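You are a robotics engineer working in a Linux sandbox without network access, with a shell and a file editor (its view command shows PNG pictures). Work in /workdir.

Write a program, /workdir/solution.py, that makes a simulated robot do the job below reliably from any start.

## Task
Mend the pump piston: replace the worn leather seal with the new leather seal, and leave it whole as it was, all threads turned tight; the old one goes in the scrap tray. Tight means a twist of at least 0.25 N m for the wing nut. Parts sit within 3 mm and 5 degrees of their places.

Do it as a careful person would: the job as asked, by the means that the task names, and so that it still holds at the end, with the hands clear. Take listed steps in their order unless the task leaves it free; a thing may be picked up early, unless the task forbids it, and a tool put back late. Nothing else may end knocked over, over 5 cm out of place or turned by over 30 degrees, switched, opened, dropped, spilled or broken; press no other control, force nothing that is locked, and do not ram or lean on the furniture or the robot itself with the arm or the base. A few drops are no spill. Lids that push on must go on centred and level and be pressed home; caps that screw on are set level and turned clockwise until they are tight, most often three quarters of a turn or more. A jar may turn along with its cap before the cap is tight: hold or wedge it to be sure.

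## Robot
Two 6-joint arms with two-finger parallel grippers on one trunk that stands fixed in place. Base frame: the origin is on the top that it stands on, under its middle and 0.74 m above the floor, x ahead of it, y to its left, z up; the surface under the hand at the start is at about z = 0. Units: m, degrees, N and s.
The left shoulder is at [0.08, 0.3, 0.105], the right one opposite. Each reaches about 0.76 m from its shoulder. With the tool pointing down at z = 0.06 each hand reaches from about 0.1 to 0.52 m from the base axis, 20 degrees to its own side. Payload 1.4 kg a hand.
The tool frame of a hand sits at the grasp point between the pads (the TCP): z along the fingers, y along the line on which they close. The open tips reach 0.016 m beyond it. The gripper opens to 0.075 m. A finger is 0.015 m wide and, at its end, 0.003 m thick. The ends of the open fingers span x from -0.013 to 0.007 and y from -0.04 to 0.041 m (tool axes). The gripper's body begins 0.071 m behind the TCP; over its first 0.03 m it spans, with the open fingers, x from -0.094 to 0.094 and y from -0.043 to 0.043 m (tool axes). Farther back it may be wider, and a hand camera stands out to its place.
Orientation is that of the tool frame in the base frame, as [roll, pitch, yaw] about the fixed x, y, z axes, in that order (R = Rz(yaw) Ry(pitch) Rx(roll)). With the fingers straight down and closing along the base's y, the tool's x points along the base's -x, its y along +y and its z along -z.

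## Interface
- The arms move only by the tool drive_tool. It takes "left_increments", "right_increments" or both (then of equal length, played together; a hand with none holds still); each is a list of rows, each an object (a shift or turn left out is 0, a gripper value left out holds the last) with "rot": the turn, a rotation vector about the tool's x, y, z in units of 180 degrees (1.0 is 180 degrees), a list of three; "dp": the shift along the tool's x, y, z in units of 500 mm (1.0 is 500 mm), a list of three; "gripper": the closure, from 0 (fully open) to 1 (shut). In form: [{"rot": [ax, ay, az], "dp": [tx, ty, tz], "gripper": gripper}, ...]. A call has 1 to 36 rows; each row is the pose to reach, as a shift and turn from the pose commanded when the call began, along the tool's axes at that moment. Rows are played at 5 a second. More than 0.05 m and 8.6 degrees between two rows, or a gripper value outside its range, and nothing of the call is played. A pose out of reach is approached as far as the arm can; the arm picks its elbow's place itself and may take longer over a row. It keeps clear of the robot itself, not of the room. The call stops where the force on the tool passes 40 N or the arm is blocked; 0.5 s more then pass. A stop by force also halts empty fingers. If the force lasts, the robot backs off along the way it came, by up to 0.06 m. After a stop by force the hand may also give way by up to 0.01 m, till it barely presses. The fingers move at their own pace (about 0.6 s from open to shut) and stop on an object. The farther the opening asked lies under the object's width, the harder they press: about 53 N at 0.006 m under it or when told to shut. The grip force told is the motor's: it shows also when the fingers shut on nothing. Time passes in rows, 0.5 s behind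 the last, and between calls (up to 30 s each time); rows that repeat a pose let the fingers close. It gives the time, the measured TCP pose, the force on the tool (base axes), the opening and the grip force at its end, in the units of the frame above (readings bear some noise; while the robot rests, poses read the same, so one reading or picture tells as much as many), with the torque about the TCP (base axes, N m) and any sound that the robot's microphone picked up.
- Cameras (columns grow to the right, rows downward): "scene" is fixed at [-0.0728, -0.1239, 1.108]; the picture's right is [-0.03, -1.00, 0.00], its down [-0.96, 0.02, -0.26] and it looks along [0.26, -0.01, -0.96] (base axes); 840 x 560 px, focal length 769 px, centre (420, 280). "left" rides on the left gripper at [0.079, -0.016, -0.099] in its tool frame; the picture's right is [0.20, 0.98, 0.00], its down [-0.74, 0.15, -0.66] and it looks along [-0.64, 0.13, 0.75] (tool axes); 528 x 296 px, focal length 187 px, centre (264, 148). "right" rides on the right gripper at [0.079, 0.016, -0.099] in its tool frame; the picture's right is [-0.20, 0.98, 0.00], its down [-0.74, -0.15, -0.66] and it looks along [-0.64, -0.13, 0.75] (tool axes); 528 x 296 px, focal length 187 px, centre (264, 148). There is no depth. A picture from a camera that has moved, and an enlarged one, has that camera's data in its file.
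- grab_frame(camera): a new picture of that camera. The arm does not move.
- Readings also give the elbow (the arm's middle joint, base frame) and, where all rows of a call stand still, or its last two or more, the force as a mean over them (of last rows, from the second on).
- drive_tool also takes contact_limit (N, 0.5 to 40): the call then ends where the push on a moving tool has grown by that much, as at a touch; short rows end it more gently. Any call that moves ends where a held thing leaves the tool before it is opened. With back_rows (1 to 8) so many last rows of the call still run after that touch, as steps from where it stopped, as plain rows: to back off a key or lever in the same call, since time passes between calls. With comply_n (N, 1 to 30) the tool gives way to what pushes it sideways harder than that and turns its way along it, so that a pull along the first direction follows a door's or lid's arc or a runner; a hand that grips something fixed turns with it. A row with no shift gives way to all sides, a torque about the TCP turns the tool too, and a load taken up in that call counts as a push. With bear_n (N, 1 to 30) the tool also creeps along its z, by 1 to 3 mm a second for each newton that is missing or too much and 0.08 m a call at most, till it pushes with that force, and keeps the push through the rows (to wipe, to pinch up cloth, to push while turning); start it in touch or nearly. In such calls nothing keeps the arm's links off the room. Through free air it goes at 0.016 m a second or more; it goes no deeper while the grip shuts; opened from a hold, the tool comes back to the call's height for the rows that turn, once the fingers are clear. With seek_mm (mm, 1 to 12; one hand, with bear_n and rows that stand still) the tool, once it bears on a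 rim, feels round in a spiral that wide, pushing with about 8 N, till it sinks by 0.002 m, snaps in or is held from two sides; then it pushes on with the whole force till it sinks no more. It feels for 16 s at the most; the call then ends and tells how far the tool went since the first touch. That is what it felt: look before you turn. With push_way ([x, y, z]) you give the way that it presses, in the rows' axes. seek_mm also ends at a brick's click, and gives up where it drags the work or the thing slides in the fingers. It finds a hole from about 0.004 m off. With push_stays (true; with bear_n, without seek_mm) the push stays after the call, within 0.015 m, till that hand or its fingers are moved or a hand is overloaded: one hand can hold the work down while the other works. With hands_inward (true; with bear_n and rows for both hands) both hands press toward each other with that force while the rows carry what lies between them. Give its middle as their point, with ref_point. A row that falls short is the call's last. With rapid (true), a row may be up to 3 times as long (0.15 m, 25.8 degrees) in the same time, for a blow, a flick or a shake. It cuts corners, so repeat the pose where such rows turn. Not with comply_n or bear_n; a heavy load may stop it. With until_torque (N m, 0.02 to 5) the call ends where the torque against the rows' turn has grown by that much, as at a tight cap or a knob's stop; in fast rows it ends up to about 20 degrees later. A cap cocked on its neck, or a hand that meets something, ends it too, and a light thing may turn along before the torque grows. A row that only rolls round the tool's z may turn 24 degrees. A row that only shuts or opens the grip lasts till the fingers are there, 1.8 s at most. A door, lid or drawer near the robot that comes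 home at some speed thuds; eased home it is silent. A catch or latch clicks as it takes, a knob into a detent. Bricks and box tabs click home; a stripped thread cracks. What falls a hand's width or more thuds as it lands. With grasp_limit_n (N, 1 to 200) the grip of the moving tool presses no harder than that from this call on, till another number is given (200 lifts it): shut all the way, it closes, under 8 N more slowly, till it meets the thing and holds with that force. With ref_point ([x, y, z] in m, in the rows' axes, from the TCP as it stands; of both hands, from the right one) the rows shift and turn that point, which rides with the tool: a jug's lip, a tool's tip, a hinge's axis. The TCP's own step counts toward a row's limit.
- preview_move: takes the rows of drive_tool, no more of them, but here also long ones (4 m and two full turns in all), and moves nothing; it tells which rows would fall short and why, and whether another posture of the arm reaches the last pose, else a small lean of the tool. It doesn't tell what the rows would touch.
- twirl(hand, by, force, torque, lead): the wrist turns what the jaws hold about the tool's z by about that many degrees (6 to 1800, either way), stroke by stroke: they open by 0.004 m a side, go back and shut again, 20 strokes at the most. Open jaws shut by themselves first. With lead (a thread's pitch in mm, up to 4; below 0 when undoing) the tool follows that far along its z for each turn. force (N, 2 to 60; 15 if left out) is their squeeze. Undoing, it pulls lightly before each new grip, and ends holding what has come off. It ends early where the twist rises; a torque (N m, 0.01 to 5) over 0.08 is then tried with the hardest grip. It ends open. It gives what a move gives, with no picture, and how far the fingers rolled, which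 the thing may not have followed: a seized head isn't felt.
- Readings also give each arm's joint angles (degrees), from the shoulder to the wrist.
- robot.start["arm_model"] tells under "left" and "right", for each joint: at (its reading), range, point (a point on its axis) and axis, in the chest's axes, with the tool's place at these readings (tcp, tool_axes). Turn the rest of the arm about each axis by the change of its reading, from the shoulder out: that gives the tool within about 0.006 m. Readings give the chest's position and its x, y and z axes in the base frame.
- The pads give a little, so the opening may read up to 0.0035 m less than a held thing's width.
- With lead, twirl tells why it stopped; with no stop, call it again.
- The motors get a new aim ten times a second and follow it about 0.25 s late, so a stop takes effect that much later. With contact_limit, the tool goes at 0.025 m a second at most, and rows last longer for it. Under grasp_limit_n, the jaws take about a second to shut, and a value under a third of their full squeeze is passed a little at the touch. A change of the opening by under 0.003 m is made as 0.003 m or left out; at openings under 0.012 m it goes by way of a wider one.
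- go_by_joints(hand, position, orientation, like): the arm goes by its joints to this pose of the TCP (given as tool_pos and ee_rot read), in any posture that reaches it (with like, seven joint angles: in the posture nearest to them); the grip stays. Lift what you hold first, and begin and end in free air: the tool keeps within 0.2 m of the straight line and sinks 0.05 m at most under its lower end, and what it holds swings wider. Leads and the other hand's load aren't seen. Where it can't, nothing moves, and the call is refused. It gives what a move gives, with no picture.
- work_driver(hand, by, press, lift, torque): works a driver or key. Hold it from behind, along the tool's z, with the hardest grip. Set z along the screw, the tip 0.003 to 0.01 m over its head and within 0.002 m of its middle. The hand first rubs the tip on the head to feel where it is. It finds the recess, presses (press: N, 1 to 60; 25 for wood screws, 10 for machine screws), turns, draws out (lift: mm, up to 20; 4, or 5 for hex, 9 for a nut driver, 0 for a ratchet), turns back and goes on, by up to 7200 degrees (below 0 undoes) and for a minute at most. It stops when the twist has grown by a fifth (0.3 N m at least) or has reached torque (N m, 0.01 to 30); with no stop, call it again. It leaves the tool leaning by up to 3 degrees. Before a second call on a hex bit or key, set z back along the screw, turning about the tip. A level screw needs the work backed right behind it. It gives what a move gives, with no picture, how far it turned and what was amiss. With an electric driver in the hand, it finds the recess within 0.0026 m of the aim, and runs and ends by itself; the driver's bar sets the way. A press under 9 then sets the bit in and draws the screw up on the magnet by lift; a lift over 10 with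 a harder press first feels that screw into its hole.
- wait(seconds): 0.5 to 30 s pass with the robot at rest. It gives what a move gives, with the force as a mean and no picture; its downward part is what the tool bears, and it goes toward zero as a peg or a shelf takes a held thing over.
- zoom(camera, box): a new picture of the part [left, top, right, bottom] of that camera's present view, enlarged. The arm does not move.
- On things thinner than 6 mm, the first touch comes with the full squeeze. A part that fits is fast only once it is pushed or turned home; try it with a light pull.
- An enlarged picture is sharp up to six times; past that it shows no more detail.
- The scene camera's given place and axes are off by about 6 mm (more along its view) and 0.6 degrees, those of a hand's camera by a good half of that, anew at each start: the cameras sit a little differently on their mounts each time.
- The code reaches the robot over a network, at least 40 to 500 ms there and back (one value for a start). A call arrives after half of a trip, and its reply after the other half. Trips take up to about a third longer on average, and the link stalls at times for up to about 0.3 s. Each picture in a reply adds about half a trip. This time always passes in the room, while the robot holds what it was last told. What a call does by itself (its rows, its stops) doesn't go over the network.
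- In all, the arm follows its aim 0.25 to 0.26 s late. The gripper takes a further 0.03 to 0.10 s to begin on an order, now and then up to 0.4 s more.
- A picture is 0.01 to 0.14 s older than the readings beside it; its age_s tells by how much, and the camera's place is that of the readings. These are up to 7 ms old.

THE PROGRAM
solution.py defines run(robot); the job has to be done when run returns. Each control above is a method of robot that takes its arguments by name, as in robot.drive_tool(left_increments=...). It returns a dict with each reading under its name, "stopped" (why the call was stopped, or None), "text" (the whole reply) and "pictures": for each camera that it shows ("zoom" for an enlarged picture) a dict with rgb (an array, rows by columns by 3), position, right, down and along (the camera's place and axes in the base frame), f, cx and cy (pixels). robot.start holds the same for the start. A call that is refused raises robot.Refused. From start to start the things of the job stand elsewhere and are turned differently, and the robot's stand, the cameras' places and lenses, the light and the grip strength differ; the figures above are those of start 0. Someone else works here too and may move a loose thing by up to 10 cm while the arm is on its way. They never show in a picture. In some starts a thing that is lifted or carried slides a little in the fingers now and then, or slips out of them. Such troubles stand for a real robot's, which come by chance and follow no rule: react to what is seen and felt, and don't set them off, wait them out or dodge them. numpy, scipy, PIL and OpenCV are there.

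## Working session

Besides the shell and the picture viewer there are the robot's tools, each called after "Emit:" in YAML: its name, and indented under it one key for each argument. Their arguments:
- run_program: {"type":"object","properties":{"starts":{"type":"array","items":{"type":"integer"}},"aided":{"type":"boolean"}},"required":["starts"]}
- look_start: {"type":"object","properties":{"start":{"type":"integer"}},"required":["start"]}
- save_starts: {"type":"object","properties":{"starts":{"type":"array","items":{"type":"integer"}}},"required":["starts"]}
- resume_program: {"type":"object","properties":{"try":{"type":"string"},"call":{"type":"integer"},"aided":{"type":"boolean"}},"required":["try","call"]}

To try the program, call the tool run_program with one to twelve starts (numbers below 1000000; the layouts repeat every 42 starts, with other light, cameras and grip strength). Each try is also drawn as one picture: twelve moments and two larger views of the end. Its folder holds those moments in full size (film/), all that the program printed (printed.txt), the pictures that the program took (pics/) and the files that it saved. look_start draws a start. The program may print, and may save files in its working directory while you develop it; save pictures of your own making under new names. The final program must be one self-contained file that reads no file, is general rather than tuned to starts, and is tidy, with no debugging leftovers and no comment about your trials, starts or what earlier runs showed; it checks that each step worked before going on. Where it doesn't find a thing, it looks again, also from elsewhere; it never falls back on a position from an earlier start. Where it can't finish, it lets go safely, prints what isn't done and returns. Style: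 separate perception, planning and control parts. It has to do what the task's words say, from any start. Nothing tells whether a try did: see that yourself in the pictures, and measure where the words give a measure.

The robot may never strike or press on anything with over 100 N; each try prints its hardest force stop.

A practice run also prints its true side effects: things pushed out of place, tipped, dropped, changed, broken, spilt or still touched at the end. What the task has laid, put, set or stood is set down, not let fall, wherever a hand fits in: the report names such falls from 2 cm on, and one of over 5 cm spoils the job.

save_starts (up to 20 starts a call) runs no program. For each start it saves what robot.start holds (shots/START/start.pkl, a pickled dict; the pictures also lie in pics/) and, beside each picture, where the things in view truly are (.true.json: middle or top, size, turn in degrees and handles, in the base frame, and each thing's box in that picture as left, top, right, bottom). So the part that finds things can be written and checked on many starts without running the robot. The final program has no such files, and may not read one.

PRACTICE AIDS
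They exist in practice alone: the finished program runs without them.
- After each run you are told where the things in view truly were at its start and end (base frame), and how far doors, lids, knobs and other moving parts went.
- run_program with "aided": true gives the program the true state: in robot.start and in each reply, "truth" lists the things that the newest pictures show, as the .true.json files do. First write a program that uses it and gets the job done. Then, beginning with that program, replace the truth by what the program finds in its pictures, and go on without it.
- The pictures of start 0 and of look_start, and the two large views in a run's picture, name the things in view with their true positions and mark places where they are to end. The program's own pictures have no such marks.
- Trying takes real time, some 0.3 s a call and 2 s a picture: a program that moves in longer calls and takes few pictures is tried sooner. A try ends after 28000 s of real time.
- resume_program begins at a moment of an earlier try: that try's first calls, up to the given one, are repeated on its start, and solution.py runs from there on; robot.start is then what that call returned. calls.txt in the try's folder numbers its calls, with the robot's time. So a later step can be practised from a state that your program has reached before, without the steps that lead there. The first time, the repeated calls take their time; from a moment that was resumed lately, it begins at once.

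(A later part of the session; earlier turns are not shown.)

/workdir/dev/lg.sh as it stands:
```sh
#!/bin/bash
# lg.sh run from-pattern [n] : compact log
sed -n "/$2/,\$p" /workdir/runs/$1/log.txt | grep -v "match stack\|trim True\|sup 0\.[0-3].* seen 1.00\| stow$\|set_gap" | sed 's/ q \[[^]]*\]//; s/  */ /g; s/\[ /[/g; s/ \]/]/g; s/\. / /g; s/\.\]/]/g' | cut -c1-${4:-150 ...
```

Emit:
run_program:
  starts: [2,3,7,8,10,12,13,14,15,16,17,18]
  aided: true

```text
start 2: the program ran to its end; ended at 1734 s after 1094 calls; force stops 0; side effects: none; picture: runs/033_start2/film.png
truly, at the start (base frame, m): piston body middle [0.31, 0.07, 0.059], turned -90.0 degrees; new leather seal middle [0.221, 0.153, 0.009], turned -110.0 degrees; follower middle [0.31, 0.07, 0.089], turned -90.0 degrees; spacer middle [0.31, 0.07, 0.108], turned -90.0 degrees; wing nut middle [0.31, 0.07, 0.126], turned -90.0 degrees; worn leather seal middle [0.31, 0.07, 0.081], turned -90.0 degrees; scrap tray top [0.34, -0.2, 0.004], turned -90.0 degrees; scrap tray middle [0.34, -0.2, 0.015], turned -90.0 degrees; leaflet middle [0.593, 0.1, 0.133], turned -107.0 degrees; pump barrel middle [0.64, -0.43, 0.108], turned -90.0 degrees; tallow tin middle [0.68, 0.49, 0.023], turned -80.0 degrees; bench oiler middle [0.67, 0.61, 0.086], turned -60.0 degrees
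truly, at the end (base frame, m): piston body middle [0.31, 0.07, 0.059], turned -90.0 degrees; new leather seal middle [0.31, 0.07, 0.081], turned -115.0 degrees; follower middle [0.31, 0.07, 0.089], turned -88.0 degrees; spacer middle [0.31, 0.07, 0.108], turned -90.0 degrees; wing nut middle [0.295, 0.008, 0.016], turned -152.0 degrees; worn leather seal middle [0.335, -0.202, 0.013], turned 8.0 degrees; scrap tray top [0.34, -0.2, 0.004], turned -90.0 degrees; scrap tray middle [0.34, -0.2, 0.015], turned -90.0 degrees
Setback: the wing nut left the fingers
Setback: the wing nut is not as it was
Setback: the wing nut is nowhere to be seen
Setback: the wing nut is nowhere to be seen
Setback: the wing nut is nowhere to be seen
Setback: the wing nut is nowhere to be seen
Setback: the worn seal left the fingers
Setback: the wing nut is not as it was
Setback: the wing nut is nowhere to be seen
Setback: the wing nut is nowhere to be seen
Setback: the wing nut is nowhere to be seen
Setback: the wing nut is nowhere to be seen
Not done: the wing nut is not on its seat; the wing nut has not been turned tight.

start 3: the program ran to its end; ended at 864 s after 393 calls; force stops 0; side effects: none; picture: runs/033_start3/film.png
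truly, at the start (base frame, m): piston body middle [0.31, 0.07, 0.059], turned -90.0 degrees; new leather seal middle [0.258, 0.218, 0.009], turned 111.0 degrees; follower middle [0.31, 0.07, 0.089], turned -90.0 degrees; spacer middle [0.31, 0.07, 0.108], turned -90.0 degrees; wing nut middle [0.31, 0.07, 0.126], turned -90.0 degrees; worn leather seal middle [0.31, 0.07, 0.081], turned -90.0 degrees; scrap tray top [0.34, -0.2, 0.004], turned -90.0 degrees; scrap tray middle [0.34, -0.2, 0.015], turned -90.0 degrees; pump barrel middle [0.64, -0.43, 0.108], turned -90.0 degrees; leaflet middle [0.569, -0.051, 0.133], turned -106.0 degrees; tallow tin middle [0.68, 0.49, 0.023], turned -80.0 degrees; bench oiler middle [0.67, 0.61, 0.086], turned -60.0 degrees
truly, at the end (base frame, m): piston body middle [0.31, 0.07, 0.059], turned -90.0 degrees; new leather seal middle [0.31, 0.07, 0.08], turned 96.0 degrees; follower middle [0.31, 0.07, 0.089], turned -89.0 degrees; spacer middle [0.31, 0.07, 0.108], turned -89.0 degrees; wing nut middle [0.31, 0.07, 0.126], turned -118.0 degrees; worn leather seal middle [0.332, -0.203, 0.013], turned -127.0 degrees; scrap tray top [0.34, -0.2, 0.004], turned -90.0 degrees; scrap tray middle [0.34, -0.2, 0.015], turned -90.0 degrees
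Setback: the wing nut left the fingers
Setback: the wing nut left the fingers
Done: the new seal is fitted, the wing nut is tight and the worn seal lies in the tray.

start 7: the program ran to its end; ended at 813 s after 521 calls; force stops 0; side effects: pp spacer on the floor; picture: runs/033_start7/film.png
truly, at the start (base frame, m): piston body middle [0.31, -0.03, 0.059], turned -90.0 degrees; new leather seal middle [0.344, 0.214, 0.009], turned 175.0 degrees; follower middle [0.31, -0.03, 0.089], turned -90.0 degrees; spacer middle [0.31, -0.03, 0.108], turned -90.0 degrees; wing nut middle [0.31, -0.03, 0.126], turned -90.0 degrees; worn leather seal middle [0.31, -0.03, 0.081], turned -90.0 degrees; scrap tray top [0.34, -0.3, 0.004], turned -90.0 degrees; scrap tray middle [0.34, -0.3, 0.015], turned -90.0 degrees; leaflet middle [0.601, -0.1, 0.133], turned -104.0 degrees; tallow tin middle [0.68, 0.39, 0.023], turned -80.0 degrees; pump barrel middle [0.64, -0.53, 0.108], turned -90.0 degrees; bench oiler middle [0.67, 0.51, 0.086], turned -60.0 degrees
truly, at the end (base frame, m): piston body middle [0.31, -0.03, 0.059], turned -90.0 degrees; new leather seal middle [0.31, -0.03, 0.081], turned 1.0 degrees; follower middle [0.31, -0.03, 0.089], turned -54.0 degrees; wing nut middle [0.192, -0.011, 0.012], turned -8.0 degrees; worn leather seal middle [0.34, -0.298, 0.013], turned -133.0 degrees; scrap tray middle [0.34, -0.3, 0.015], turned -90.0 degrees
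Setback: the new seal left the fingers
Setback: the spacer left the fingers
Setback: the spacer is nowhere to be seen
Setback: no hand can take the spacer
Setback: no hand can take the spacer
Setback: no hand can take the spacer
Setback: no hand can take the spacer
Setback: no hand can take the spacer
Setback: moving the spacer about does not help
Setback: moving the spacer about does not help
Setback: moving the spacer about does not help
Setback: moving the spacer about does not help
Not done: the spacer is not on its seat; the wing nut is not on its seat; the wing nut has not been turned tight.

start 8: the program ran to its end; ended at 601 s after 282 calls; force stops 0; side effects: none; picture: runs/033_start8/film.png
truly, at the start (base frame, m): piston body middle [0.31, -0.18, 0.059], turned -90.0 degrees; new leather seal middle [0.489, 0.059, 0.009], turned 88.0 degrees; follower middle [0.31, -0.18, 0.089], turned -90.0 degrees; spacer middle [0.31, -0.18, 0.108], turned -90.0 degrees; wing nut middle [0.31, -0.18, 0.126], turned -90.0 degrees; worn leather seal middle [0.31, -0.18, 0.081], turned -90.0 degrees; scrap tray top [0.34, -0.45, 0.004], turned -90.0 degrees; leaflet middle [0.606, -0.292, 0.133], turned -94.0 degrees; scrap tray middle [0.34, -0.45, 0.015], turned -90.0 degrees; bench oiler middle [0.67, 0.36, 0.086], turned -60.0 degrees; tallow tin middle [0.68, 0.24, 0.023], turned -80.0 degrees
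truly, at the end (base frame, m): piston body middle [0.31, -0.18, 0.059], turned -90.0 degrees; new leather seal middle [0.489, 0.059, 0.009], turned 88.0 degrees; follower middle [0.31, -0.18, 0.089], turned -90.0 degrees; spacer middle [0.191, -0.087, 0.006], turned -57.0 degrees; wing nut middle [0.396, -0.11, 0.012], turned 51.0 degrees; worn leather seal middle [0.31, -0.18, 0.081], turned -90.0 degrees; scrap tray top [0.34, -0.45, 0.004], turned -90.0 degrees; scrap tray middle [0.34, -0.45, 0.015], turned -90.0 degrees; guest cup middle [0.261, 0.781, 0.042], turned -135.0 degrees
Setback: the wing nut left the fingers
Setback: the follower left the fingers
Setback: the fingers missed the follower
Setback: the fingers missed the follower
Setback: the follower is not as it was
Setback: the follower is not as it was
Setback: the follower is not as it was
Setback: moving the follower about does not help
Setback: moving the follower about does not help
Setback: moving the follower about does not help
Setback: moving the follower about does not help
Setback: moving the follower about does not help
Not done: the new seal is not on its seat; the follower is not on its seat; the spacer is not on its seat; the wing nut is not on its seat; the worn seal is not in the scrap tray; the wing nut has not been turned tight.

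start 10: the program ran to its end; ended at 660 s after 400 calls; force stops 0; side effects: none; picture: runs/033_start10/film.png
truly, at the start (base frame, m): piston body middle [0.31, 0.07, 0.059], turned -90.0 degrees; new leather seal middle [0.335, 0.187, 0.009], turned 5.0 degrees; follower middle [0.31, 0.07, 0.089], turned -90.0 degrees; spacer middle [0.31, 0.07, 0.108], turned -90.0 degrees; wing nut middle [0.31, 0.07, 0.126], turned -90.0 degrees; worn leather seal middle [0.31, 0.07, 0.081], turned -90.0 degrees; scrap tray top [0.34, -0.2, 0.004], turned -90.0 degrees; scrap tray middle [0.34, -0.2, 0.015], turned -90.0 degrees; pump barrel middle [0.64, -0.43, 0.108], turned -90.0 degrees; leaflet middle [0.591, 0.039, 0.133], turned -109.0 degrees; tallow tin middle [0.68, 0.49, 0.023], turned -80.0 degrees; bench oiler middle [0.67, 0.61, 0.086], turned -60.0 degrees
truly, at the end (base frame, m): piston body middle [0.31, 0.07, 0.059], turned -90.0 degrees; new leather seal middle [0.31, 0.07, 0.08], turned 59.0 degrees; follower middle [0.31, 0.07, 0.089], turned -89.0 degrees; spacer middle [0.31, 0.07, 0.108], turned -89.0 degrees; wing nut middle [0.31, 0.07, 0.126], turned -119.0 degrees; worn leather seal middle [0.336, -0.201, 0.013], turned -110.0 degrees; scrap tray top [0.34, -0.2, 0.004], turned -90.0 degrees; scrap tray middle [0.34, -0.2, 0.015], turned -90.0 degrees
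Setback: the wing nut left the fingers
Setback: the wing nut left the fingers
Done: the new seal is fitted, the wing nut is tight and the worn seal lies in the tray.

start 12: the program ran to its end; ended at 728 s after 356 calls; force stops 0; side effects: none; picture: runs/033_start12/film.png
truly, at the start (base frame, m): piston body middle [0.26, -0.18, 0.059], turned -90.0 degrees; new leather seal middle [0.363, -0.198, 0.009], turned -52.0 degrees; follower middle [0.26, -0.18, 0.089], turned -90.0 degrees; spacer middle [0.26, -0.18, 0.108], turned -90.0 degrees; wing nut middle [0.26, -0.18, 0.126], turned -90.0 degrees; worn leather seal middle [0.26, -0.18, 0.081], turned -90.0 degrees; scrap tray top [0.29, -0.45, 0.004], turned -90.0 degrees; leaflet middle [0.573, -0.21, 0.133], turned -100.0 degrees; scrap tray middle [0.29, -0.45, 0.015], turned -90.0 degrees; bench oiler middle [0.62, 0.36, 0.086], turned -60.0 degrees; tallow tin middle [0.63, 0.24, 0.023], turned -80.0 degrees; pump barrel middle [0.59, -0.68, 0.108], turned -90.0 degrees
truly, at the end (base frame, m): piston body middle [0.26, -0.18, 0.059], turned -90.0 degrees; new leather seal middle [0.26, -0.18, 0.08], turned -54.0 degrees; follower middle [0.26, -0.18, 0.089], turned -90.0 degrees; spacer middle [0.26, -0.18, 0.108], turned -92.0 degrees; wing nut middle [0.26, -0.18, 0.126], turned -42.0 degrees; worn leather seal middle [0.289, -0.452, 0.013], turned -126.0 degrees; scrap tray top [0.29, -0.45, 0.004], turned -90.0 degrees; scrap tray middle [0.29, -0.45, 0.015], turned -90.0 degrees
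Done: the new seal is fitted, the wing nut is tight and the worn seal lies in the tray.

start 13: the program ran to its end; ended at 794 s after 424 calls; force stops 0; side effects: none; picture: runs/033_start13/film.png
truly, at the start (base frame, m): piston body middle [0.26, -0.28, 0.059], turned -90.0 degrees; new leather seal middle [0.38, -0.148, 0.009], turned -71.0 degrees; follower middle [0.26, -0.28, 0.089], turned -90.0 degrees; spacer middle [0.26, -0.28, 0.108], turned -90.0 degrees; wing nut middle [0.26, -0.28, 0.126], turned -90.0 degrees; worn leather seal middle [0.26, -0.28, 0.081], turned -90.0 degrees; scrap tray top [0.29, -0.55, 0.004], turned -90.0 degrees; bench oiler middle [0.62, 0.26, 0.086], turned -60.0 degrees; leaflet middle [0.591, -0.354, 0.133], turned -87.0 degrees; scrap tray middle [0.29, -0.55, 0.015], turned -90.0 degrees; tallow tin middle [0.63, 0.14, 0.023], turned -80.0 degrees
truly, at the end (base frame, m): piston body middle [0.26, -0.28, 0.059], turned -90.0 degrees; new leather seal middle [0.26, -0.28, 0.08], turned -89.0 degrees; follower middle [0.26, -0.28, 0.089], turned 53.0 degrees; spacer middle [0.26, -0.28, 0.108], turned -91.0 degrees; wing nut middle [0.26, -0.28, 0.126], turned 110.0 degrees; worn leather seal middle [0.291, -0.548, 0.013], turned -99.0 degrees; scrap tray top [0.29, -0.55, 0.004], turned -90.0 degrees; scrap tray middle [0.29, -0.55, 0.015], turned -90.0 degrees; breakfast tray middle [0.235, 0.745, 0.013], turned -90.0 degrees
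Setback: the wing nut left the fingers
Setback: the follower left the fingers
Setback: the wing nut left the fingers
Done: the new seal is fitted, the wing nut is tight and the worn seal lies in the tray.

start 14: the program ran to its end; ended at 210 s after 132 calls; force stops 0; side effects: none; picture: runs/033_start14/film.png
truly, at the start (base frame, m): piston body middle [0.31, -0.18, 0.059], turned -90.0 degrees; new leather seal middle [0.201, -0.184, 0.009], turned 132.0 degrees; follower middle [0.31, -0.18, 0.089], turned -90.0 degrees; spacer middle [0.31, -0.18, 0.108], turned -90.0 degrees; wing nut middle [0.31, -0.18, 0.126], turned -90.0 degrees; worn leather seal middle [0.31, -0.18, 0.081], turned -90.0 degrees; scrap tray top [0.34, -0.45, 0.004], turned -90.0 degrees; scrap tray middle [0.34, -0.45, 0.015], turned -90.0 degrees; leaflet middle [0.639, -0.125, 0.133], turned -94.0 degrees; bench oiler middle [0.67, 0.36, 0.086], turned -60.0 degrees; tallow tin middle [0.68, 0.24, 0.023], turned -80.0 degrees
truly, at the end (base frame, m): piston body middle [0.31, -0.18, 0.059], turned -90.0 degrees; new leather seal middle [0.177, -0.187, 0.009], turned 140.0 degrees; follower middle [0.31, -0.18, 0.089], turned -90.0 degrees; spacer middle [0.31, -0.18, 0.108], turned -90.0 degrees; wing nut middle [0.183, -0.182, 0.014], turned 150.0 degrees; worn leather seal middle [0.31, -0.18, 0.081], turned -90.0 degrees; scrap tray top [0.34, -0.45, 0.004], turned -90.0 degrees; scrap tray middle [0.34, -0.45, 0.015], turned -90.0 degrees; breakfast tray middle [0.285, 0.845, 0.013], turned -90.0 degrees
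Setback: the wing nut left the fingers
Setback: no hand can take the toppled wing nut
Setback: no hand can take the toppled wing nut
Setback: no hand can take the toppled wing nut
Setback: no hand can take the toppled wing nut
Setback: no hand can take the toppled wing nut
Setback: moving the wing nut about does not help
Setback: moving the wing nut about does not help
Setback: moving the wing nut about does not help
Setback: moving the wing nut about does not help
Setback: moving the wing nut about does not help
Setback: moving the wing nut about does not help
Not done: the new seal is not on its seat; the wing nut is not on its seat; the worn seal is not in the scrap tray; the wing nut has not been turned tight.

start 15: the program ran to its end; ended at 1671 s after 1072 calls; force stops 0; side effects: pp spacer on the floor; picture: runs/033_start15/film.png
truly, at the start (base frame, m): piston body middle [0.31, 0.07, 0.059], turned -90.0 degrees; new leather seal middle [0.209, 0.163, 0.009], turned -3.0 degrees; follower middle [0.31, 0.07, 0.089], turned -90.0 degrees; spacer middle [0.31, 0.07, 0.108], turned -90.0 degrees; wing nut middle [0.31, 0.07, 0.126], turned -90.0 degrees; worn leather seal middle [0.31, 0.07, 0.081], turned -90.0 degrees; scrap tray top [0.34, -0.2, 0.004], turned -90.0 degrees; scrap tray middle [0.34, -0.2, 0.015], turned -90.0 degrees; pump barrel middle [0.64, -0.43, 0.108], turned -90.0 degrees; leaflet middle [0.57, 0.055, 0.133], turned -84.0 degrees; tallow tin middle [0.68, 0.49, 0.023], turned -80.0 degrees; bench oiler middle [0.67, 0.61, 0.086], turned -60.0 degrees
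truly, at the end (base frame, m): piston body middle [0.31, 0.07, 0.059], turned -90.0 degrees; new leather seal middle [0.209, 0.163, 0.009], turned -3.0 degrees; follower middle [0.31, 0.07, 0.089], turned -90.0 degrees; wing nut middle [0.196, -0.02, 0.012], turned 40.0 degrees; worn leather seal middle [0.31, 0.07, 0.081], turned -90.0 degrees; scrap tray top [0.34, -0.2, 0.004], turned -90.0 degrees; scrap tray middle [0.34, -0.2, 0.015], turned -90.0 degrees
Setback: the wing nut left the fingers
Setback: the spacer left the fingers
Setback: the spacer is nowhere to be seen
Setback: the spacer is nowhere to be seen
Setback: the spacer is nowhere to be seen
Setback: the spacer is nowhere to be seen
Setback: the spacer is nowhere to be seen
Setback: the spacer is nowhere to be seen
Setback: the spacer is nowhere to be seen
Setback: the spacer is nowhere to be seen
Setback: the spacer is nowhere to be seen
Setback: the spacer is nowhere to be seen
Not done: the new seal is not on its seat; the spacer is not on its seat; the wing nut is not on its seat; the worn seal is not in the scrap tray; the wing nut has not been turned tight.

start 16: the program ran to its end; ended at 340 s after 226 calls; force stops 0; side effects: none; picture: runs/033_start16/film.png
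truly, at the start (base frame, m): piston body middle [0.31, 0.07, 0.059], turned -90.0 degrees; new leather seal middle [0.172, 0.183, 0.009], turned -115.0 degrees; follower middle [0.31, 0.07, 0.089], turned -90.0 degrees; spacer middle [0.31, 0.07, 0.108], turned -90.0 degrees; wing nut middle [0.31, 0.07, 0.126], turned -90.0 degrees; worn leather seal middle [0.31, 0.07, 0.081], turned -90.0 degrees; scrap tray top [0.34, -0.2, 0.004], turned -90.0 degrees; scrap tray middle [0.34, -0.2, 0.015], turned -90.0 degrees; leaflet middle [0.649, 0.2, 0.133], turned -91.0 degrees; pump barrel middle [0.64, -0.43, 0.108], turned -90.0 degrees; tallow tin middle [0.68, 0.49, 0.023], turned -80.0 degrees; bench oiler middle [0.67, 0.61, 0.086], turned -60.0 degrees
truly, at the end (base frame, m): piston body middle [0.31, 0.07, 0.059], turned -90.0 degrees; new leather seal middle [0.164, 0.194, 0.009], turned -107.0 degrees; follower middle [0.31, 0.07, 0.089], turned -90.0 degrees; spacer middle [0.31, 0.07, 0.108], turned -90.0 degrees; wing nut middle [0.161, 0.185, 0.014], turned 150.0 degrees; worn leather seal middle [0.31, 0.07, 0.081], turned -90.0 degrees; scrap tray top [0.34, -0.2, 0.004], turned -90.0 degrees; scrap tray middle [0.34, -0.2, 0.015], turned -90.0 degrees
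Setback: the wing nut left the fingers
Setback: the wing nut is nowhere to be seen
Setback: no hand can take the toppled wing nut
Setback: no hand can take the toppled wing nut
Setback: no hand can take the toppled wing nut
Setback: no hand can take the toppled wing nut
Setback: no hand can take the toppled wing nut
Setback: moving the wing nut about does not help
Setback: moving the wing nut about does not help
Setback: moving the wing nut about does not help
Setback: moving the wing nut about does not help
Setback: moving the wing nut about does not help
Not done: the new seal is not on its seat; the wing nut is not on its seat; the worn seal is not in the scrap tray; the wing nut has not been turned tight.

start 17: the program ran to its end; ended at 834 s after 483 calls; force stops 0; side effects: none; picture: runs/033_start17/film.png
truly, at the start (base frame, m): piston body middle [0.31, 0.07, 0.059], turned -90.0 degrees; new leather seal middle [0.301, 0.217, 0.009], turned -124.0 degrees; follower middle [0.31, 0.07, 0.089], turned -90.0 degrees; spacer middle [0.31, 0.07, 0.108], turned -90.0 degrees; wing nut middle [0.31, 0.07, 0.126], turned -90.0 degrees; worn leather seal middle [0.31, 0.07, 0.081], turned -90.0 degrees; scrap tray top [0.34, -0.2, 0.004], turned -90.0 degrees; scrap tray middle [0.34, -0.2, 0.015], turned -90.0 degrees; pump barrel middle [0.64, -0.43, 0.108], turned -90.0 degrees; leaflet middle [0.651, 0.039, 0.133], turned -91.0 degrees; tallow tin middle [0.68, 0.49, 0.023], turned -80.0 degrees; bench oiler middle [0.67, 0.61, 0.086], turned -60.0 degrees
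truly, at the end (base frame, m): piston body middle [0.31, 0.07, 0.059], turned -90.0 degrees; new leather seal middle [0.31, 0.07, 0.08], turned -147.0 degrees; follower middle [0.31, 0.07, 0.089], turned -88.0 degrees; spacer middle [0.31, 0.07, 0.108], turned -34.0 degrees; wing nut middle [0.31, 0.07, 0.126], turned -120.0 degrees; worn leather seal middle [0.334, -0.201, 0.013], turned 167.0 degrees; scrap tray top [0.34, -0.2, 0.004], turned -90.0 degrees; scrap tray middle [0.34, -0.2, 0.015], turned -90.0 degrees
Setback: the spacer left the fingers
Setback: the worn seal left the fingers
Setback: the wing nut left the fingers
Done: the new seal is fitted, the wing nut is tight and the worn seal lies in the tray.

start 18: the program ran to its end; ended at 740 s after 427 calls; force stops 0; side effects: none; picture: runs/033_start18/film.png
truly, at the start (base frame, m): piston body middle [0.26, 0.02, 0.059], turned -90.0 degrees; new leather seal middle [0.353, 0.265, 0.009], turned -73.0 degrees; follower middle [0.26, 0.02, 0.089], turned -90.0 degrees; spacer middle [0.26, 0.02, 0.108], turned -90.0 degrees; wing nut middle [0.26, 0.02, 0.126], turned -90.0 degrees; worn leather seal middle [0.26, 0.02, 0.081], turned -90.0 degrees; scrap tray top [0.29, -0.25, 0.004], turned -90.0 degrees; scrap tray middle [0.29, -0.25, 0.015], turned -90.0 degrees; leaflet middle [0.551, -0.072, 0.133], turned -83.0 degrees; pump barrel middle [0.59, -0.48, 0.108], turned -90.0 degrees; tallow tin middle [0.63, 0.44, 0.023], turned -80.0 degrees; bench oiler middle [0.62, 0.56, 0.086], turned -60.0 degrees
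truly, at the end (base frame, m): piston body middle [0.26, 0.02, 0.059], turned -90.0 degrees; new leather seal middle [0.26, 0.02, 0.08], turned -122.0 degrees; follower middle [0.26, 0.02, 0.089], turned -139.0 degrees; spacer middle [0.26, 0.02, 0.108], turned 53.0 degrees; wing nut middle [0.26, 0.02, 0.126], turned -133.0 degrees; worn leather seal middle [0.287, -0.247, 0.013], turned -150.0 degrees; scrap tray top [0.29, -0.25, 0.004], turned -90.0 degrees; scrap tray middle [0.29, -0.25, 0.015], turned -90.0 degrees
Setback: the spacer left the fingers
Done: the new seal is fitted, the wing nut is tight and the worn seal lies in the tray.
```

```bash
cd /workdir && dev/lg.sh 033_start8 "CHAOS follower" 120 170
```

```text
256.4 #134 CHAOS follower row 1 of 9 at [309 -120 150]
256.4 #134 glide r n6 err [21.5 -85.3 78.1] at [315 -120 148] F[1 -0 3] Tz 0.09 gap 31.8/0
256.4 #134 SETBACK in set_down the follower left the fingers
256.4 #134 retreat
260.7 #137 glide r n5 err [0.7 0.7 3] at [311 -124 205] F[0 1 2] Tz 0.01 gap 56.6/0
260.7 #137 find follower
263.1 #138 glide r n4 err [-0.6 -0.6 1] at [314 -127 139] F[-1 -1 -1] Tz -0.04 gap 74.7/0
263.1 #138 see_on_table follower
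263.1 #139 TRUTH follower [0.31, -0.18, 0.089] [0.076, 0.102] yaw -90.0 tilt 0
263.1 #139 match follower pic 139 sup 0.00 seen 0.00 at [321.8 -142.8 0] d [5.3 -23.5 0 0 0 0]
263.1 #139 match follower pic 139 sup 0.35 seen 0.31 at [323.8 -133.8 4.3] d [7.1 -15.3 -0.3 -3.7 -0.3 -1]
263.1 #139 match follower pic 139 sup 0.34 seen 0.33 at [320.9 -136.6 12.1] d [4.5 -19.1 1.4 -16.8 -9.3 -2.9]
263.1 #139 match follower pic 139 sup 0.32 seen 0.36 at [322.9 -135.5 16.5] d [4.8 -18.1 0.5 -1.4 -0 -3.7]
263.1 #139 match follower pic 139 sup 0.80 seen 0.13 at [322.4 -138.8 21.3] d [6.9 -22.4 1 3.9 -1.8 -1.5]
263.1 #139 match follower pic 139 sup 0.47 seen 0.24 at [324.9 -133.6 25.5] d [9.5 -17.5 2.3 1.3 0.1 -5.6]
263.1 #139 match follower pic 139 sup 0.33 seen 0.25 at [313.4 -132.2 24.2] d [-1.1 -15.8 -0.2 -4.2 -3.1 1.7]
263.1 #139 match follower pic 139 sup 0.35 seen 0.38 at [325.5 -143.4 25.2] d [7.9 -20.9 0 -5.3 -1.9 -5.1]
263.1 #139 match follower pic 139 sup 0.42 seen 0.29 at [320.2 -148.4 24.2] d [1.9 -26.6 0 -1 -1.2 -3.2]
263.1 #139 match follower pic 139 sup 0.81 seen 0.21 at [322.6 -137.9 28.6] d [7.5 -20.6 1.7 -6.3 -1 5.1]
263.1 #139 match follower pic 139 sup 0.27 seen 0.41 at [320.4 -142.2 29] d [5 -21.6 0.5 -1.8 0.5 -1.4]
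263.1 #139 match follower pic 139 sup 0.23 seen 0.31 at [324.2 -137.2 27.6] d [8.5 -18.3 -0.6 -1.7 3.1 -4.1]
263.1 #139 match follower@180 pic 139 sup 0.19 seen 0.48 at [306.8 -136.3 0.5] d [-9.8 -17 0.5 0 -0.1 0]
263.1 #141 match follower pic 141 sup 0.00 seen 0.06 at [350.8 -190.7 -0.1] d [-30.7 -1.4 -0.1 -0 0 0]
263.1 #141 match follower pic 141 sup 0.01 seen 0.20 at [354.6 -192.5 4.6] d [-27.7 -2.8 0 0.1 -0 0.1]
263.1 #141 match follower pic 141 sup 0.02 seen 0.23 at [362.3 -183.1 10.4] d [-20.9 6.6 -0.3 -0.4 -0.1 -0.9]
263.1 #141 match follower pic 141 sup 0.07 seen 0.36 at [362 -180.4 16.1] d [-17.8 7.2 0 0.6 1.8 3]
263.1 #141 match follower pic 141 sup 0.09 seen 0.56 at [356.3 -192.8 20.6] d [-22.3 -4.3 0.3 -2.3 -2.8 -6.9]
263.1 #141 match follower pic 141 sup 0.14 seen 0.20 at [352.2 -188.5 22.9] d [-27 -1.6 -0.3 -0.8 -0.2 -10]
263.1 #141 match follower pic 141 sup 0.04 seen 0.20 at [350.4 -185.2 24.5] d [-28.6 1.6 0 -0.5 -0.5 0.9]
263.1 #141 match follower pic 141 sup 0.00 seen 0.05 at [362.5 -190.2 25.2] d [-21.4 1.5 0 0 0 0]
263.1 #141 match follower pic 141 sup 0.04 seen 0.21 at [369 -179.7 24] d [-15.6 9.6 -0.2 0.2 0.6 -1]
263.1 #141 match follower pic 141 sup 0.00 seen 0.00 at [362.6 -182.4 26.8] d [-20.7 8.7 -0.1 -3.3 -2.5 2.1]
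263.1 #141 match follower pic 141 sup 0.05 seen 0.23 at [351.5 -192.2 28.1] d [-30.8 -1.4 -0.4 -1.8 1 3.5]
263.1 #141 match follower pic 141 sup 0.02 seen 0.30 at [348.7 -193.1 28.1] d [-33.1 -2.9 -0.1 0.6 0 -0.1]
263.1 #141 match follower@180 pic 141 sup 0.03 seen 0.37 at [365.3 -187 0] d [-16.2 2.3 0 0 -0 -0]
263.1 #142 match follower pic 142 sup 0.00 seen 0.00 at [334.8 -138.9 0] d [-6.7 -19.6 0 0 0 0]
263.1 #142 match follower pic 142 sup 0.00 seen 0.06 at [336.7 -143.9 5.2] d [-4.5 -25.5 0.6 -1.2 -2.9 5.3]
263.1 #142 match follower pic 142 sup 0.29 seen 0.25 at [341 -134.6 10.8] d [-0.6 -17 0.1 -1.3 -0.6 -1.2]
263.1 #142 match follower pic 142 sup 0.32 seen 0.25 at [336 -134.7 16.3] d [-4.3 -17.5 0.3 -3.5 -3.8 -6.8]
263.1 #142 match follower pic 142 sup 0.81 seen 0.33 at [336.8 -141 20.1] d [-4.7 -18.7 -0.1 -9.7 0.2 -0.6]
263.1 #142 match follower pic 142 sup 0.34 seen 0.40 at [337.3 -137 20.8] d [-4.2 -14.3 -2.4 -10.6 2.8 -5.9]
263.1 #142 match follower pic 142 sup 0.76 seen 0.14 at [348.5 -136.8 24.2] d [5.3 -20.5 -0.3 -3.9 2.5 -1.2]
263.1 #142 match follower pic 142 sup 0.69 seen 0.89 at [323.3 -108.5 24.4] d [-18.2 7.5 -0.8 5 -0 0]
263.1 #142 match follower pic 142 sup 0.34 seen 0.50 at [360.5 -125.4 23.1] d [16.8 -8.2 -1 4.8 2.1 -0.1]
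263.1 #142 match follower pic 142 sup 0.00 seen 0.00 at [336.4 -137.3 26.8] d [-4.5 -20.4 0 0 0 0]
263.1 #142 match follower pic 142 sup 0.24 seen 0.45 at [332.9 -142.3 28.8] d [-7.8 -21.5 0.3 -1.4 1.9 1.9]
263.1 #142 match follower pic 142 sup 0.31 seen 0.27 at [335.6 -136.2 28.6] d [-5.5 -17.7 0.4 -1.7 -1.6 0.5]
263.1 #142 match follower@180 pic 142 sup 0.29 seen 0.29 at [336.9 -138.9 -0.4] d [-4.6 -19.6 -0.4 0 0.1 0]
263.1 #142 search_bench follower
263.1 #144 match follower pic 144 sup 0.30 seen 0.79 at [494.5 43.7 0.7] d [4.5 -11.3 0.7 0.3 -0.3 0]
263.1 #144 match follower pic 144 sup 0.44 seen 0.99 at [469.9 24 3.6] d [-19.5 -30.3 -1 -1.4 0.5 6.2]
263.1 #144 match follower pic 144 sup 0.28 seen 0.96 at [490.6 36.3 10.8] d [-1.1 -19.2 0.2 -0.7 0.2 -0.8]
263.1 #144 match follower pic 144 sup 0.29 seen 0.99 at [472 30.2 27.1] d [-18 -27.2 0.2 2.1 -0.1 -0]
263.1 #144 match follower pic 144 sup 0.43 seen 1.00 at [481.3 40.9 29] d [-9.1 -15.8 0.6 1.6 0.6 -3.3]
263.1 #145 match follower pic 145 sup 0.41 seen 0.17 at [407.1 74 -0] d [-32.9 -66 -0 0.3 -0.1 -0]
263.1 #145 match follower pic 145 sup 0.56 seen 0.17 at [402.4 75.6 4.5] d [-36.7 -64.1 -0.1 -4.5 4.9 2.8]
263.1 #145 match follower pic 145 sup 0.20 seen 0.69 at [422.7 151 9.3] d [-15.6 11 -1.4 -2.8 -2.4 6]
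263.1 #145 match follower pic 145 sup 0.17 seen 0.44 at [393.7 75.9 13.8] d [-43.8 -64.1 -2.2 0.7 -3.2 -3.1]
263.1 #145 match follower pic 145 sup 0.14 seen 0.38 at [405.3 74.1 20.4] d [-31.8 -66.7 0.1 4.6 9.7 -16]
263.1 #145 match follower pic 145 sup 0.24 seen 0.37 at [405.2 91.1 23.1] d [-31.6 -49.8 -0.1 2.5 8.7 -10.1]
263.1 #145 match follower pic 145 sup 0.46 seen 0.30 at [404.5 94.4 22.9] d [-32 -45.6 -1.5 -0.2 -0.7 -16.1]
263.1 #145 match follower pic 145 sup 0.43 seen 0.27 at [392.2 77.9 22.4] d [-44.6 -63 -2.8 -0 -1.6 -8.6]
263.1 #145 match follower pic 145 sup 0.32 seen 0.30 at [403.7 106.9 22] d [-33.4 -33.9 -2.2 -1.6 -5.4 -12.6]
263.1 #145 match follower pic 145 sup 0.46 seen 0.16 at [415.3 64.5 25.6] d [-26.8 -74.2 -1.3 0.6 5.8 6.8]
263.1 #145 match follower pic 145 sup 0.35 seen 0.30 at [418.1 65 27.4] d [-23.7 -75 -1.1 3 4.1 8.5]
263.1 #145 match follower pic 145 sup 0.19 seen 0.65 at [396.1 83.6 28.2] d [-44.1 -57.3 0 2.4 -0.7 0.1]
263.1 #145 match follower@180 pic 145 sup 0.24 seen 0.45 at [414.8 74.7 -0.2] d [-25.2 -65.3 -0.2 0.1 0.3 0]
263.1 #146 match follower pic 146 sup 0.41 seen 0.18 at [401.7 74.6 0.1] d [-3.3 -20.4 0.1 0.3 -0.1 -0]
263.1 #146 match follower pic 146 sup 0.65 seen 0.14 at [393.5 43.9 5.2] d [-11.1 -50.3 0.6 1.6 8.8 -7.7]
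263.1 #146 match follower pic 146 sup 0.44 seen 0.22 at [397.1 52 11.1] d [-8.8 -41.4 0.4 0.9 3.3 10.8]
263.1 #146 match follower pic 146 sup 0.72 seen 0.11 at [381 27 14.9] d [-22.8 -65.9 -1.1 -0.9 -3.2 -3.9]
263.1 #146 match follower pic 146 sup 0.45 seen 0.20 at [386.7 27.1 20] d [-21.2 -68.6 -0.3 1.7 -2.9 17.2]
263.1 #146 match follower pic 146 sup 0.26 seen 0.21 at [374.9 26.2 21.6] d [-33 -70.5 -1.5 1.1 -2.5 8.8]
263.1 #146 match follower pic 146 sup 0.38 seen 0.21 at [407.4 48.2 23.5] d [-0.7 -45 -1 -0 -0 10.6]
263.1 #146 match follower pic 146 sup 0.39 seen 0.14 at [375.6 27.1 23.9] d [-27.7 -70.8 -1.3 0.4 -0.8 -16.5]
263.1 #146 match follower pic 146 sup 0.63 seen 0.12 at [412.7 60.2 23.6] d [4.7 -34.8 -0.6 0 1 -0.2]
263.1 #146 match follower pic 146 sup 0.55 seen 0.15 at [378.6 39.2 26.8] d [-26.4 -58.3 0 7.7 0.4 -1.3]
263.1 #146 match follower pic 146 sup 0.50 seen 0.08 at [402 38.2 28.3] d [-4.2 -58 -0.1 3.6 2 7.3]
263.1 #146 match follower pic 146 sup 0.51 seen 0.17 at [377.4 36.5 27.9] d [-26.7 -58.8 -0.3 1.1 2 0.6]
263.1 #146 match follower@180 pic 146 sup 0.00 seen 0.00 at [379.7 34.7 0] d [-25.3 -60.3 0 0 0 0]
263.1 #147 match follower pic 147 sup 0.40 seen 0.18 at [401 72.9 0.3] d [-14 -47.1 0.3 0.1 0.2 -0]
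263.1 #147 match follower pic 147 sup 0.69 seen 0.13 at [398.7 47.3 4.2] d [-16.3 -71.8 -0.4 -1.2 1.7 -1.6]
263.1 #147 match follower pic 147 sup 0.35 seen 0.34 at [412.9 72.9 11.4] d [-1.2 -45.6 0.7 5.4 0.5 -6.6]
263.1 #147 match follower pic 147 sup 0.29 seen 0.44 at [384.4 52.8 15.4] d [-30.6 -64.7 -0.6 1.7 0.7 2.1]
263.1 #147 match follower pic 147 sup 0.15 seen 0.42 at [383.2 55.5 18.8] d [-33.9 -66.6 -1.5 -6.1 4.6 9.2]
263.1 #147 match follower pic 147 sup 0.24 seen 0.35 at [405.7 50.3 23] d [-11.7 -72.1 -0.1 -2 1.3 12.4]
263.1 #147 match follower pic 147 sup 0.55 seen 0.38 at [381.1 44.7 26.4] d [-30.4 -75.3 1.9 -0.1 -1.3 -19.5]
263.1 #147 match follower pic 147 sup 0.46 seen 0.22 at [414.2 62.1 23.3] d [-3.7 -56.2 -1.8 0.2 1.8 3.8]
263.1 #147 match follower pic 147 sup 0.27 seen 0.26 at [389.4 59.9 23.7] d [-24.9 -63 -0.5 3 -0 -11.3]
263.1 #147 match follower pic 147 sup 0.51 seen 0.22 at [405.9 48.8 26.1] d [-11.3 -72.5 -0.8 -0 4.2 7.2]
263.1 #147 match follower pic 147 sup 0.55 seen 0.16 at [386.2 52.9 27.1] d [-27.9 -68.6 -1.3 -0.1 -3.5 -8.7]
263.1 #147 match follower pic 147 sup 0.42 seen 0.23 at [397.8 51 26.9] d [-17.7 -69.8 -1.3 6.9 -1.5 -1.7]
263.1 #147 match follower@180 pic 147 sup 0.20 seen 0.46 at [415.4 76.1 -0.3] d [0.4 -43.9 -0.3 -0 0.3 -0]
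263.1 #148 match follower pic 148 sup 0.12 seen 0.83 at [383 -133.7 -0.3] d [-2 -53.7 -0.3 -0.2 -0.2 0]
263.1 #148 match follower pic 148 sup 0.26 seen 0.77 at [375.9 -141.3 4.7] d [-8.7 -60.6 0.1 -3 -0.6 1.9]
263.1 #148 match follower pic 148 sup 0.20 seen 0.87 at [383.7 -126.8 11] d [-0.5 -45.3 0.3 -2.1 3 -2.4]
263.1 #148 match follower pic 148 sup 0.13 seen 0.16 at [379 -38.9 15.1] d [-6.7 38.7 -1 -2.2 -0 -2.5]
263.1 #148 match follower pic 148 sup 0.39 seen 0.12 at [369.9 -44 19.5] d [-13.6 33.3 -0.8 -0.3 0.7 4.1]
263.1 #148 match follower pic 148 sup 0.64 seen 0.07 at [378.3 -20 24.9] d [-6.7 56.6 1.8 -1.8 0.5 4.8]
263.1 #148 match follower pic 148 sup 0.31 seen 0.41 at [351.9 -129.5 24.1] d [-29.8 -50.4 -0.4 1.5 4.3 -9.9]
263.1 #148 match follower pic 148 sup 0.36 seen 0.42 at [347.9 -139 25.1] d [-33.9 -59.8 -0.1 -2.6 -8.8 -10]
263.1 #148 match follower pic 148 sup 0.22 seen 0.95 at [375.7 -138.7 23.7] d [-6.7 -60.2 -0.5 3.2 -2.8 -5.7]
263.1 #148 match follower pic 148 sup 0.27 seen 0.78 at [371.4 -136.2 27] d [-11.2 -55.5 0.2 2 -3.5 -10.4]
263.1 #148 match follower pic 148 sup 0.18 seen 0.98 at [390.8 -123.8 27.4] d [4.1 -44.3 -1.1 0.8 0.9 -1.9]
263.1 #148 match follower pic 148 sup 0.26 seen 0.98 at [431.9 -21.1 28.2] d [46.4 58.1 -0 0.5 -0.3 0.1]
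263.1 #148 match follower@180 pic 148 sup 0.24 seen 0.63 at [377.4 -114.7 0] d [-7.6 -34.7 0 0 0.2 -0]
263.1 #149 match follower pic 149 sup 0.39 seen 0.18 at [401.9 75.2 0.1] d [-13.1 -69.8 0.1 0.2 -0.1 -0]
263.1 #149 match follower pic 149 sup 0.59 seen 0.17 at [406.6 74 4.6] d [-8.8 -70.3 0 -7.7 -4.3 1.3]
263.1 #149 match follower pic 149 sup 0.34 seen 0.50 at [394.8 85.9 10.6] d [-20.6 -57.4 -0.1 4.5 0.1 11.9]
263.1 #149 match follower pic 149 sup 0.18 seen 0.42 at [411.5 70.7 16] d [-6 -74.3 0 0.9 -0 18.9]
263.1 #149 match follower pic 149 sup 0.14 seen 0.50 at [423.2 116.2 18.7] d [10.8 -30.3 -1.6 1.8 3.5 -0.2]
263.1 #149 match follower pic 149 sup 0.33 seen 0.26 at [405.5 86.1 21.4] d [-6.1 -58.9 -1.8 0.2 6.8 -10.6]
263.1 #149 match follower pic 149 sup 0.25 seen 0.28 at [416.2 73.4 23.6] d [-1.9 -69.9 -0.9 -0.1 -0.2 10.5]
263.1 #149 match follower pic 149 sup 0.49 seen 0.15 at [417.5 73.5 21.6] d [-0.4 -69.8 -3.6 -0 -0.1 14.6]
263.1 #149 match follower pic 149 sup 0.50 seen 0.12 at [412 64.6 22.5] d [-5.9 -79.6 -1.7 1.7 6.3 11.6]
263.1 #149 match follower pic 149 sup 0.16 seen 0.15 at [388.1 77.1 27] d [-24.4 -67.9 0.2 -2.2 -2.5 -6.4]
263.1 #149 match follower pic 149 sup 0.33 seen 0.52 at [397.6 76.3 28.7] d [-18.9 -69.6 0.2 8.4 -4 5.4]
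263.1 #149 match follower pic 149 sup 0.17 seen 0.49 at [397.5 71.9 27.6] d [-17.5 -74 -0.6 -3 -5.8 5.1]
263.1 #149 match follower@180 pic 149 sup 0.27 seen 0.46 at [396.9 82.1 -0.2] d [-18.1 -62.9 -0.2 -0.2 -0.3 -0]
295.6 #150 glide r n23 err [0.1 0.3 0.8] at [99 -478 217] F[-1 1 -1] Tz -0.01 gap 74.7/0
```

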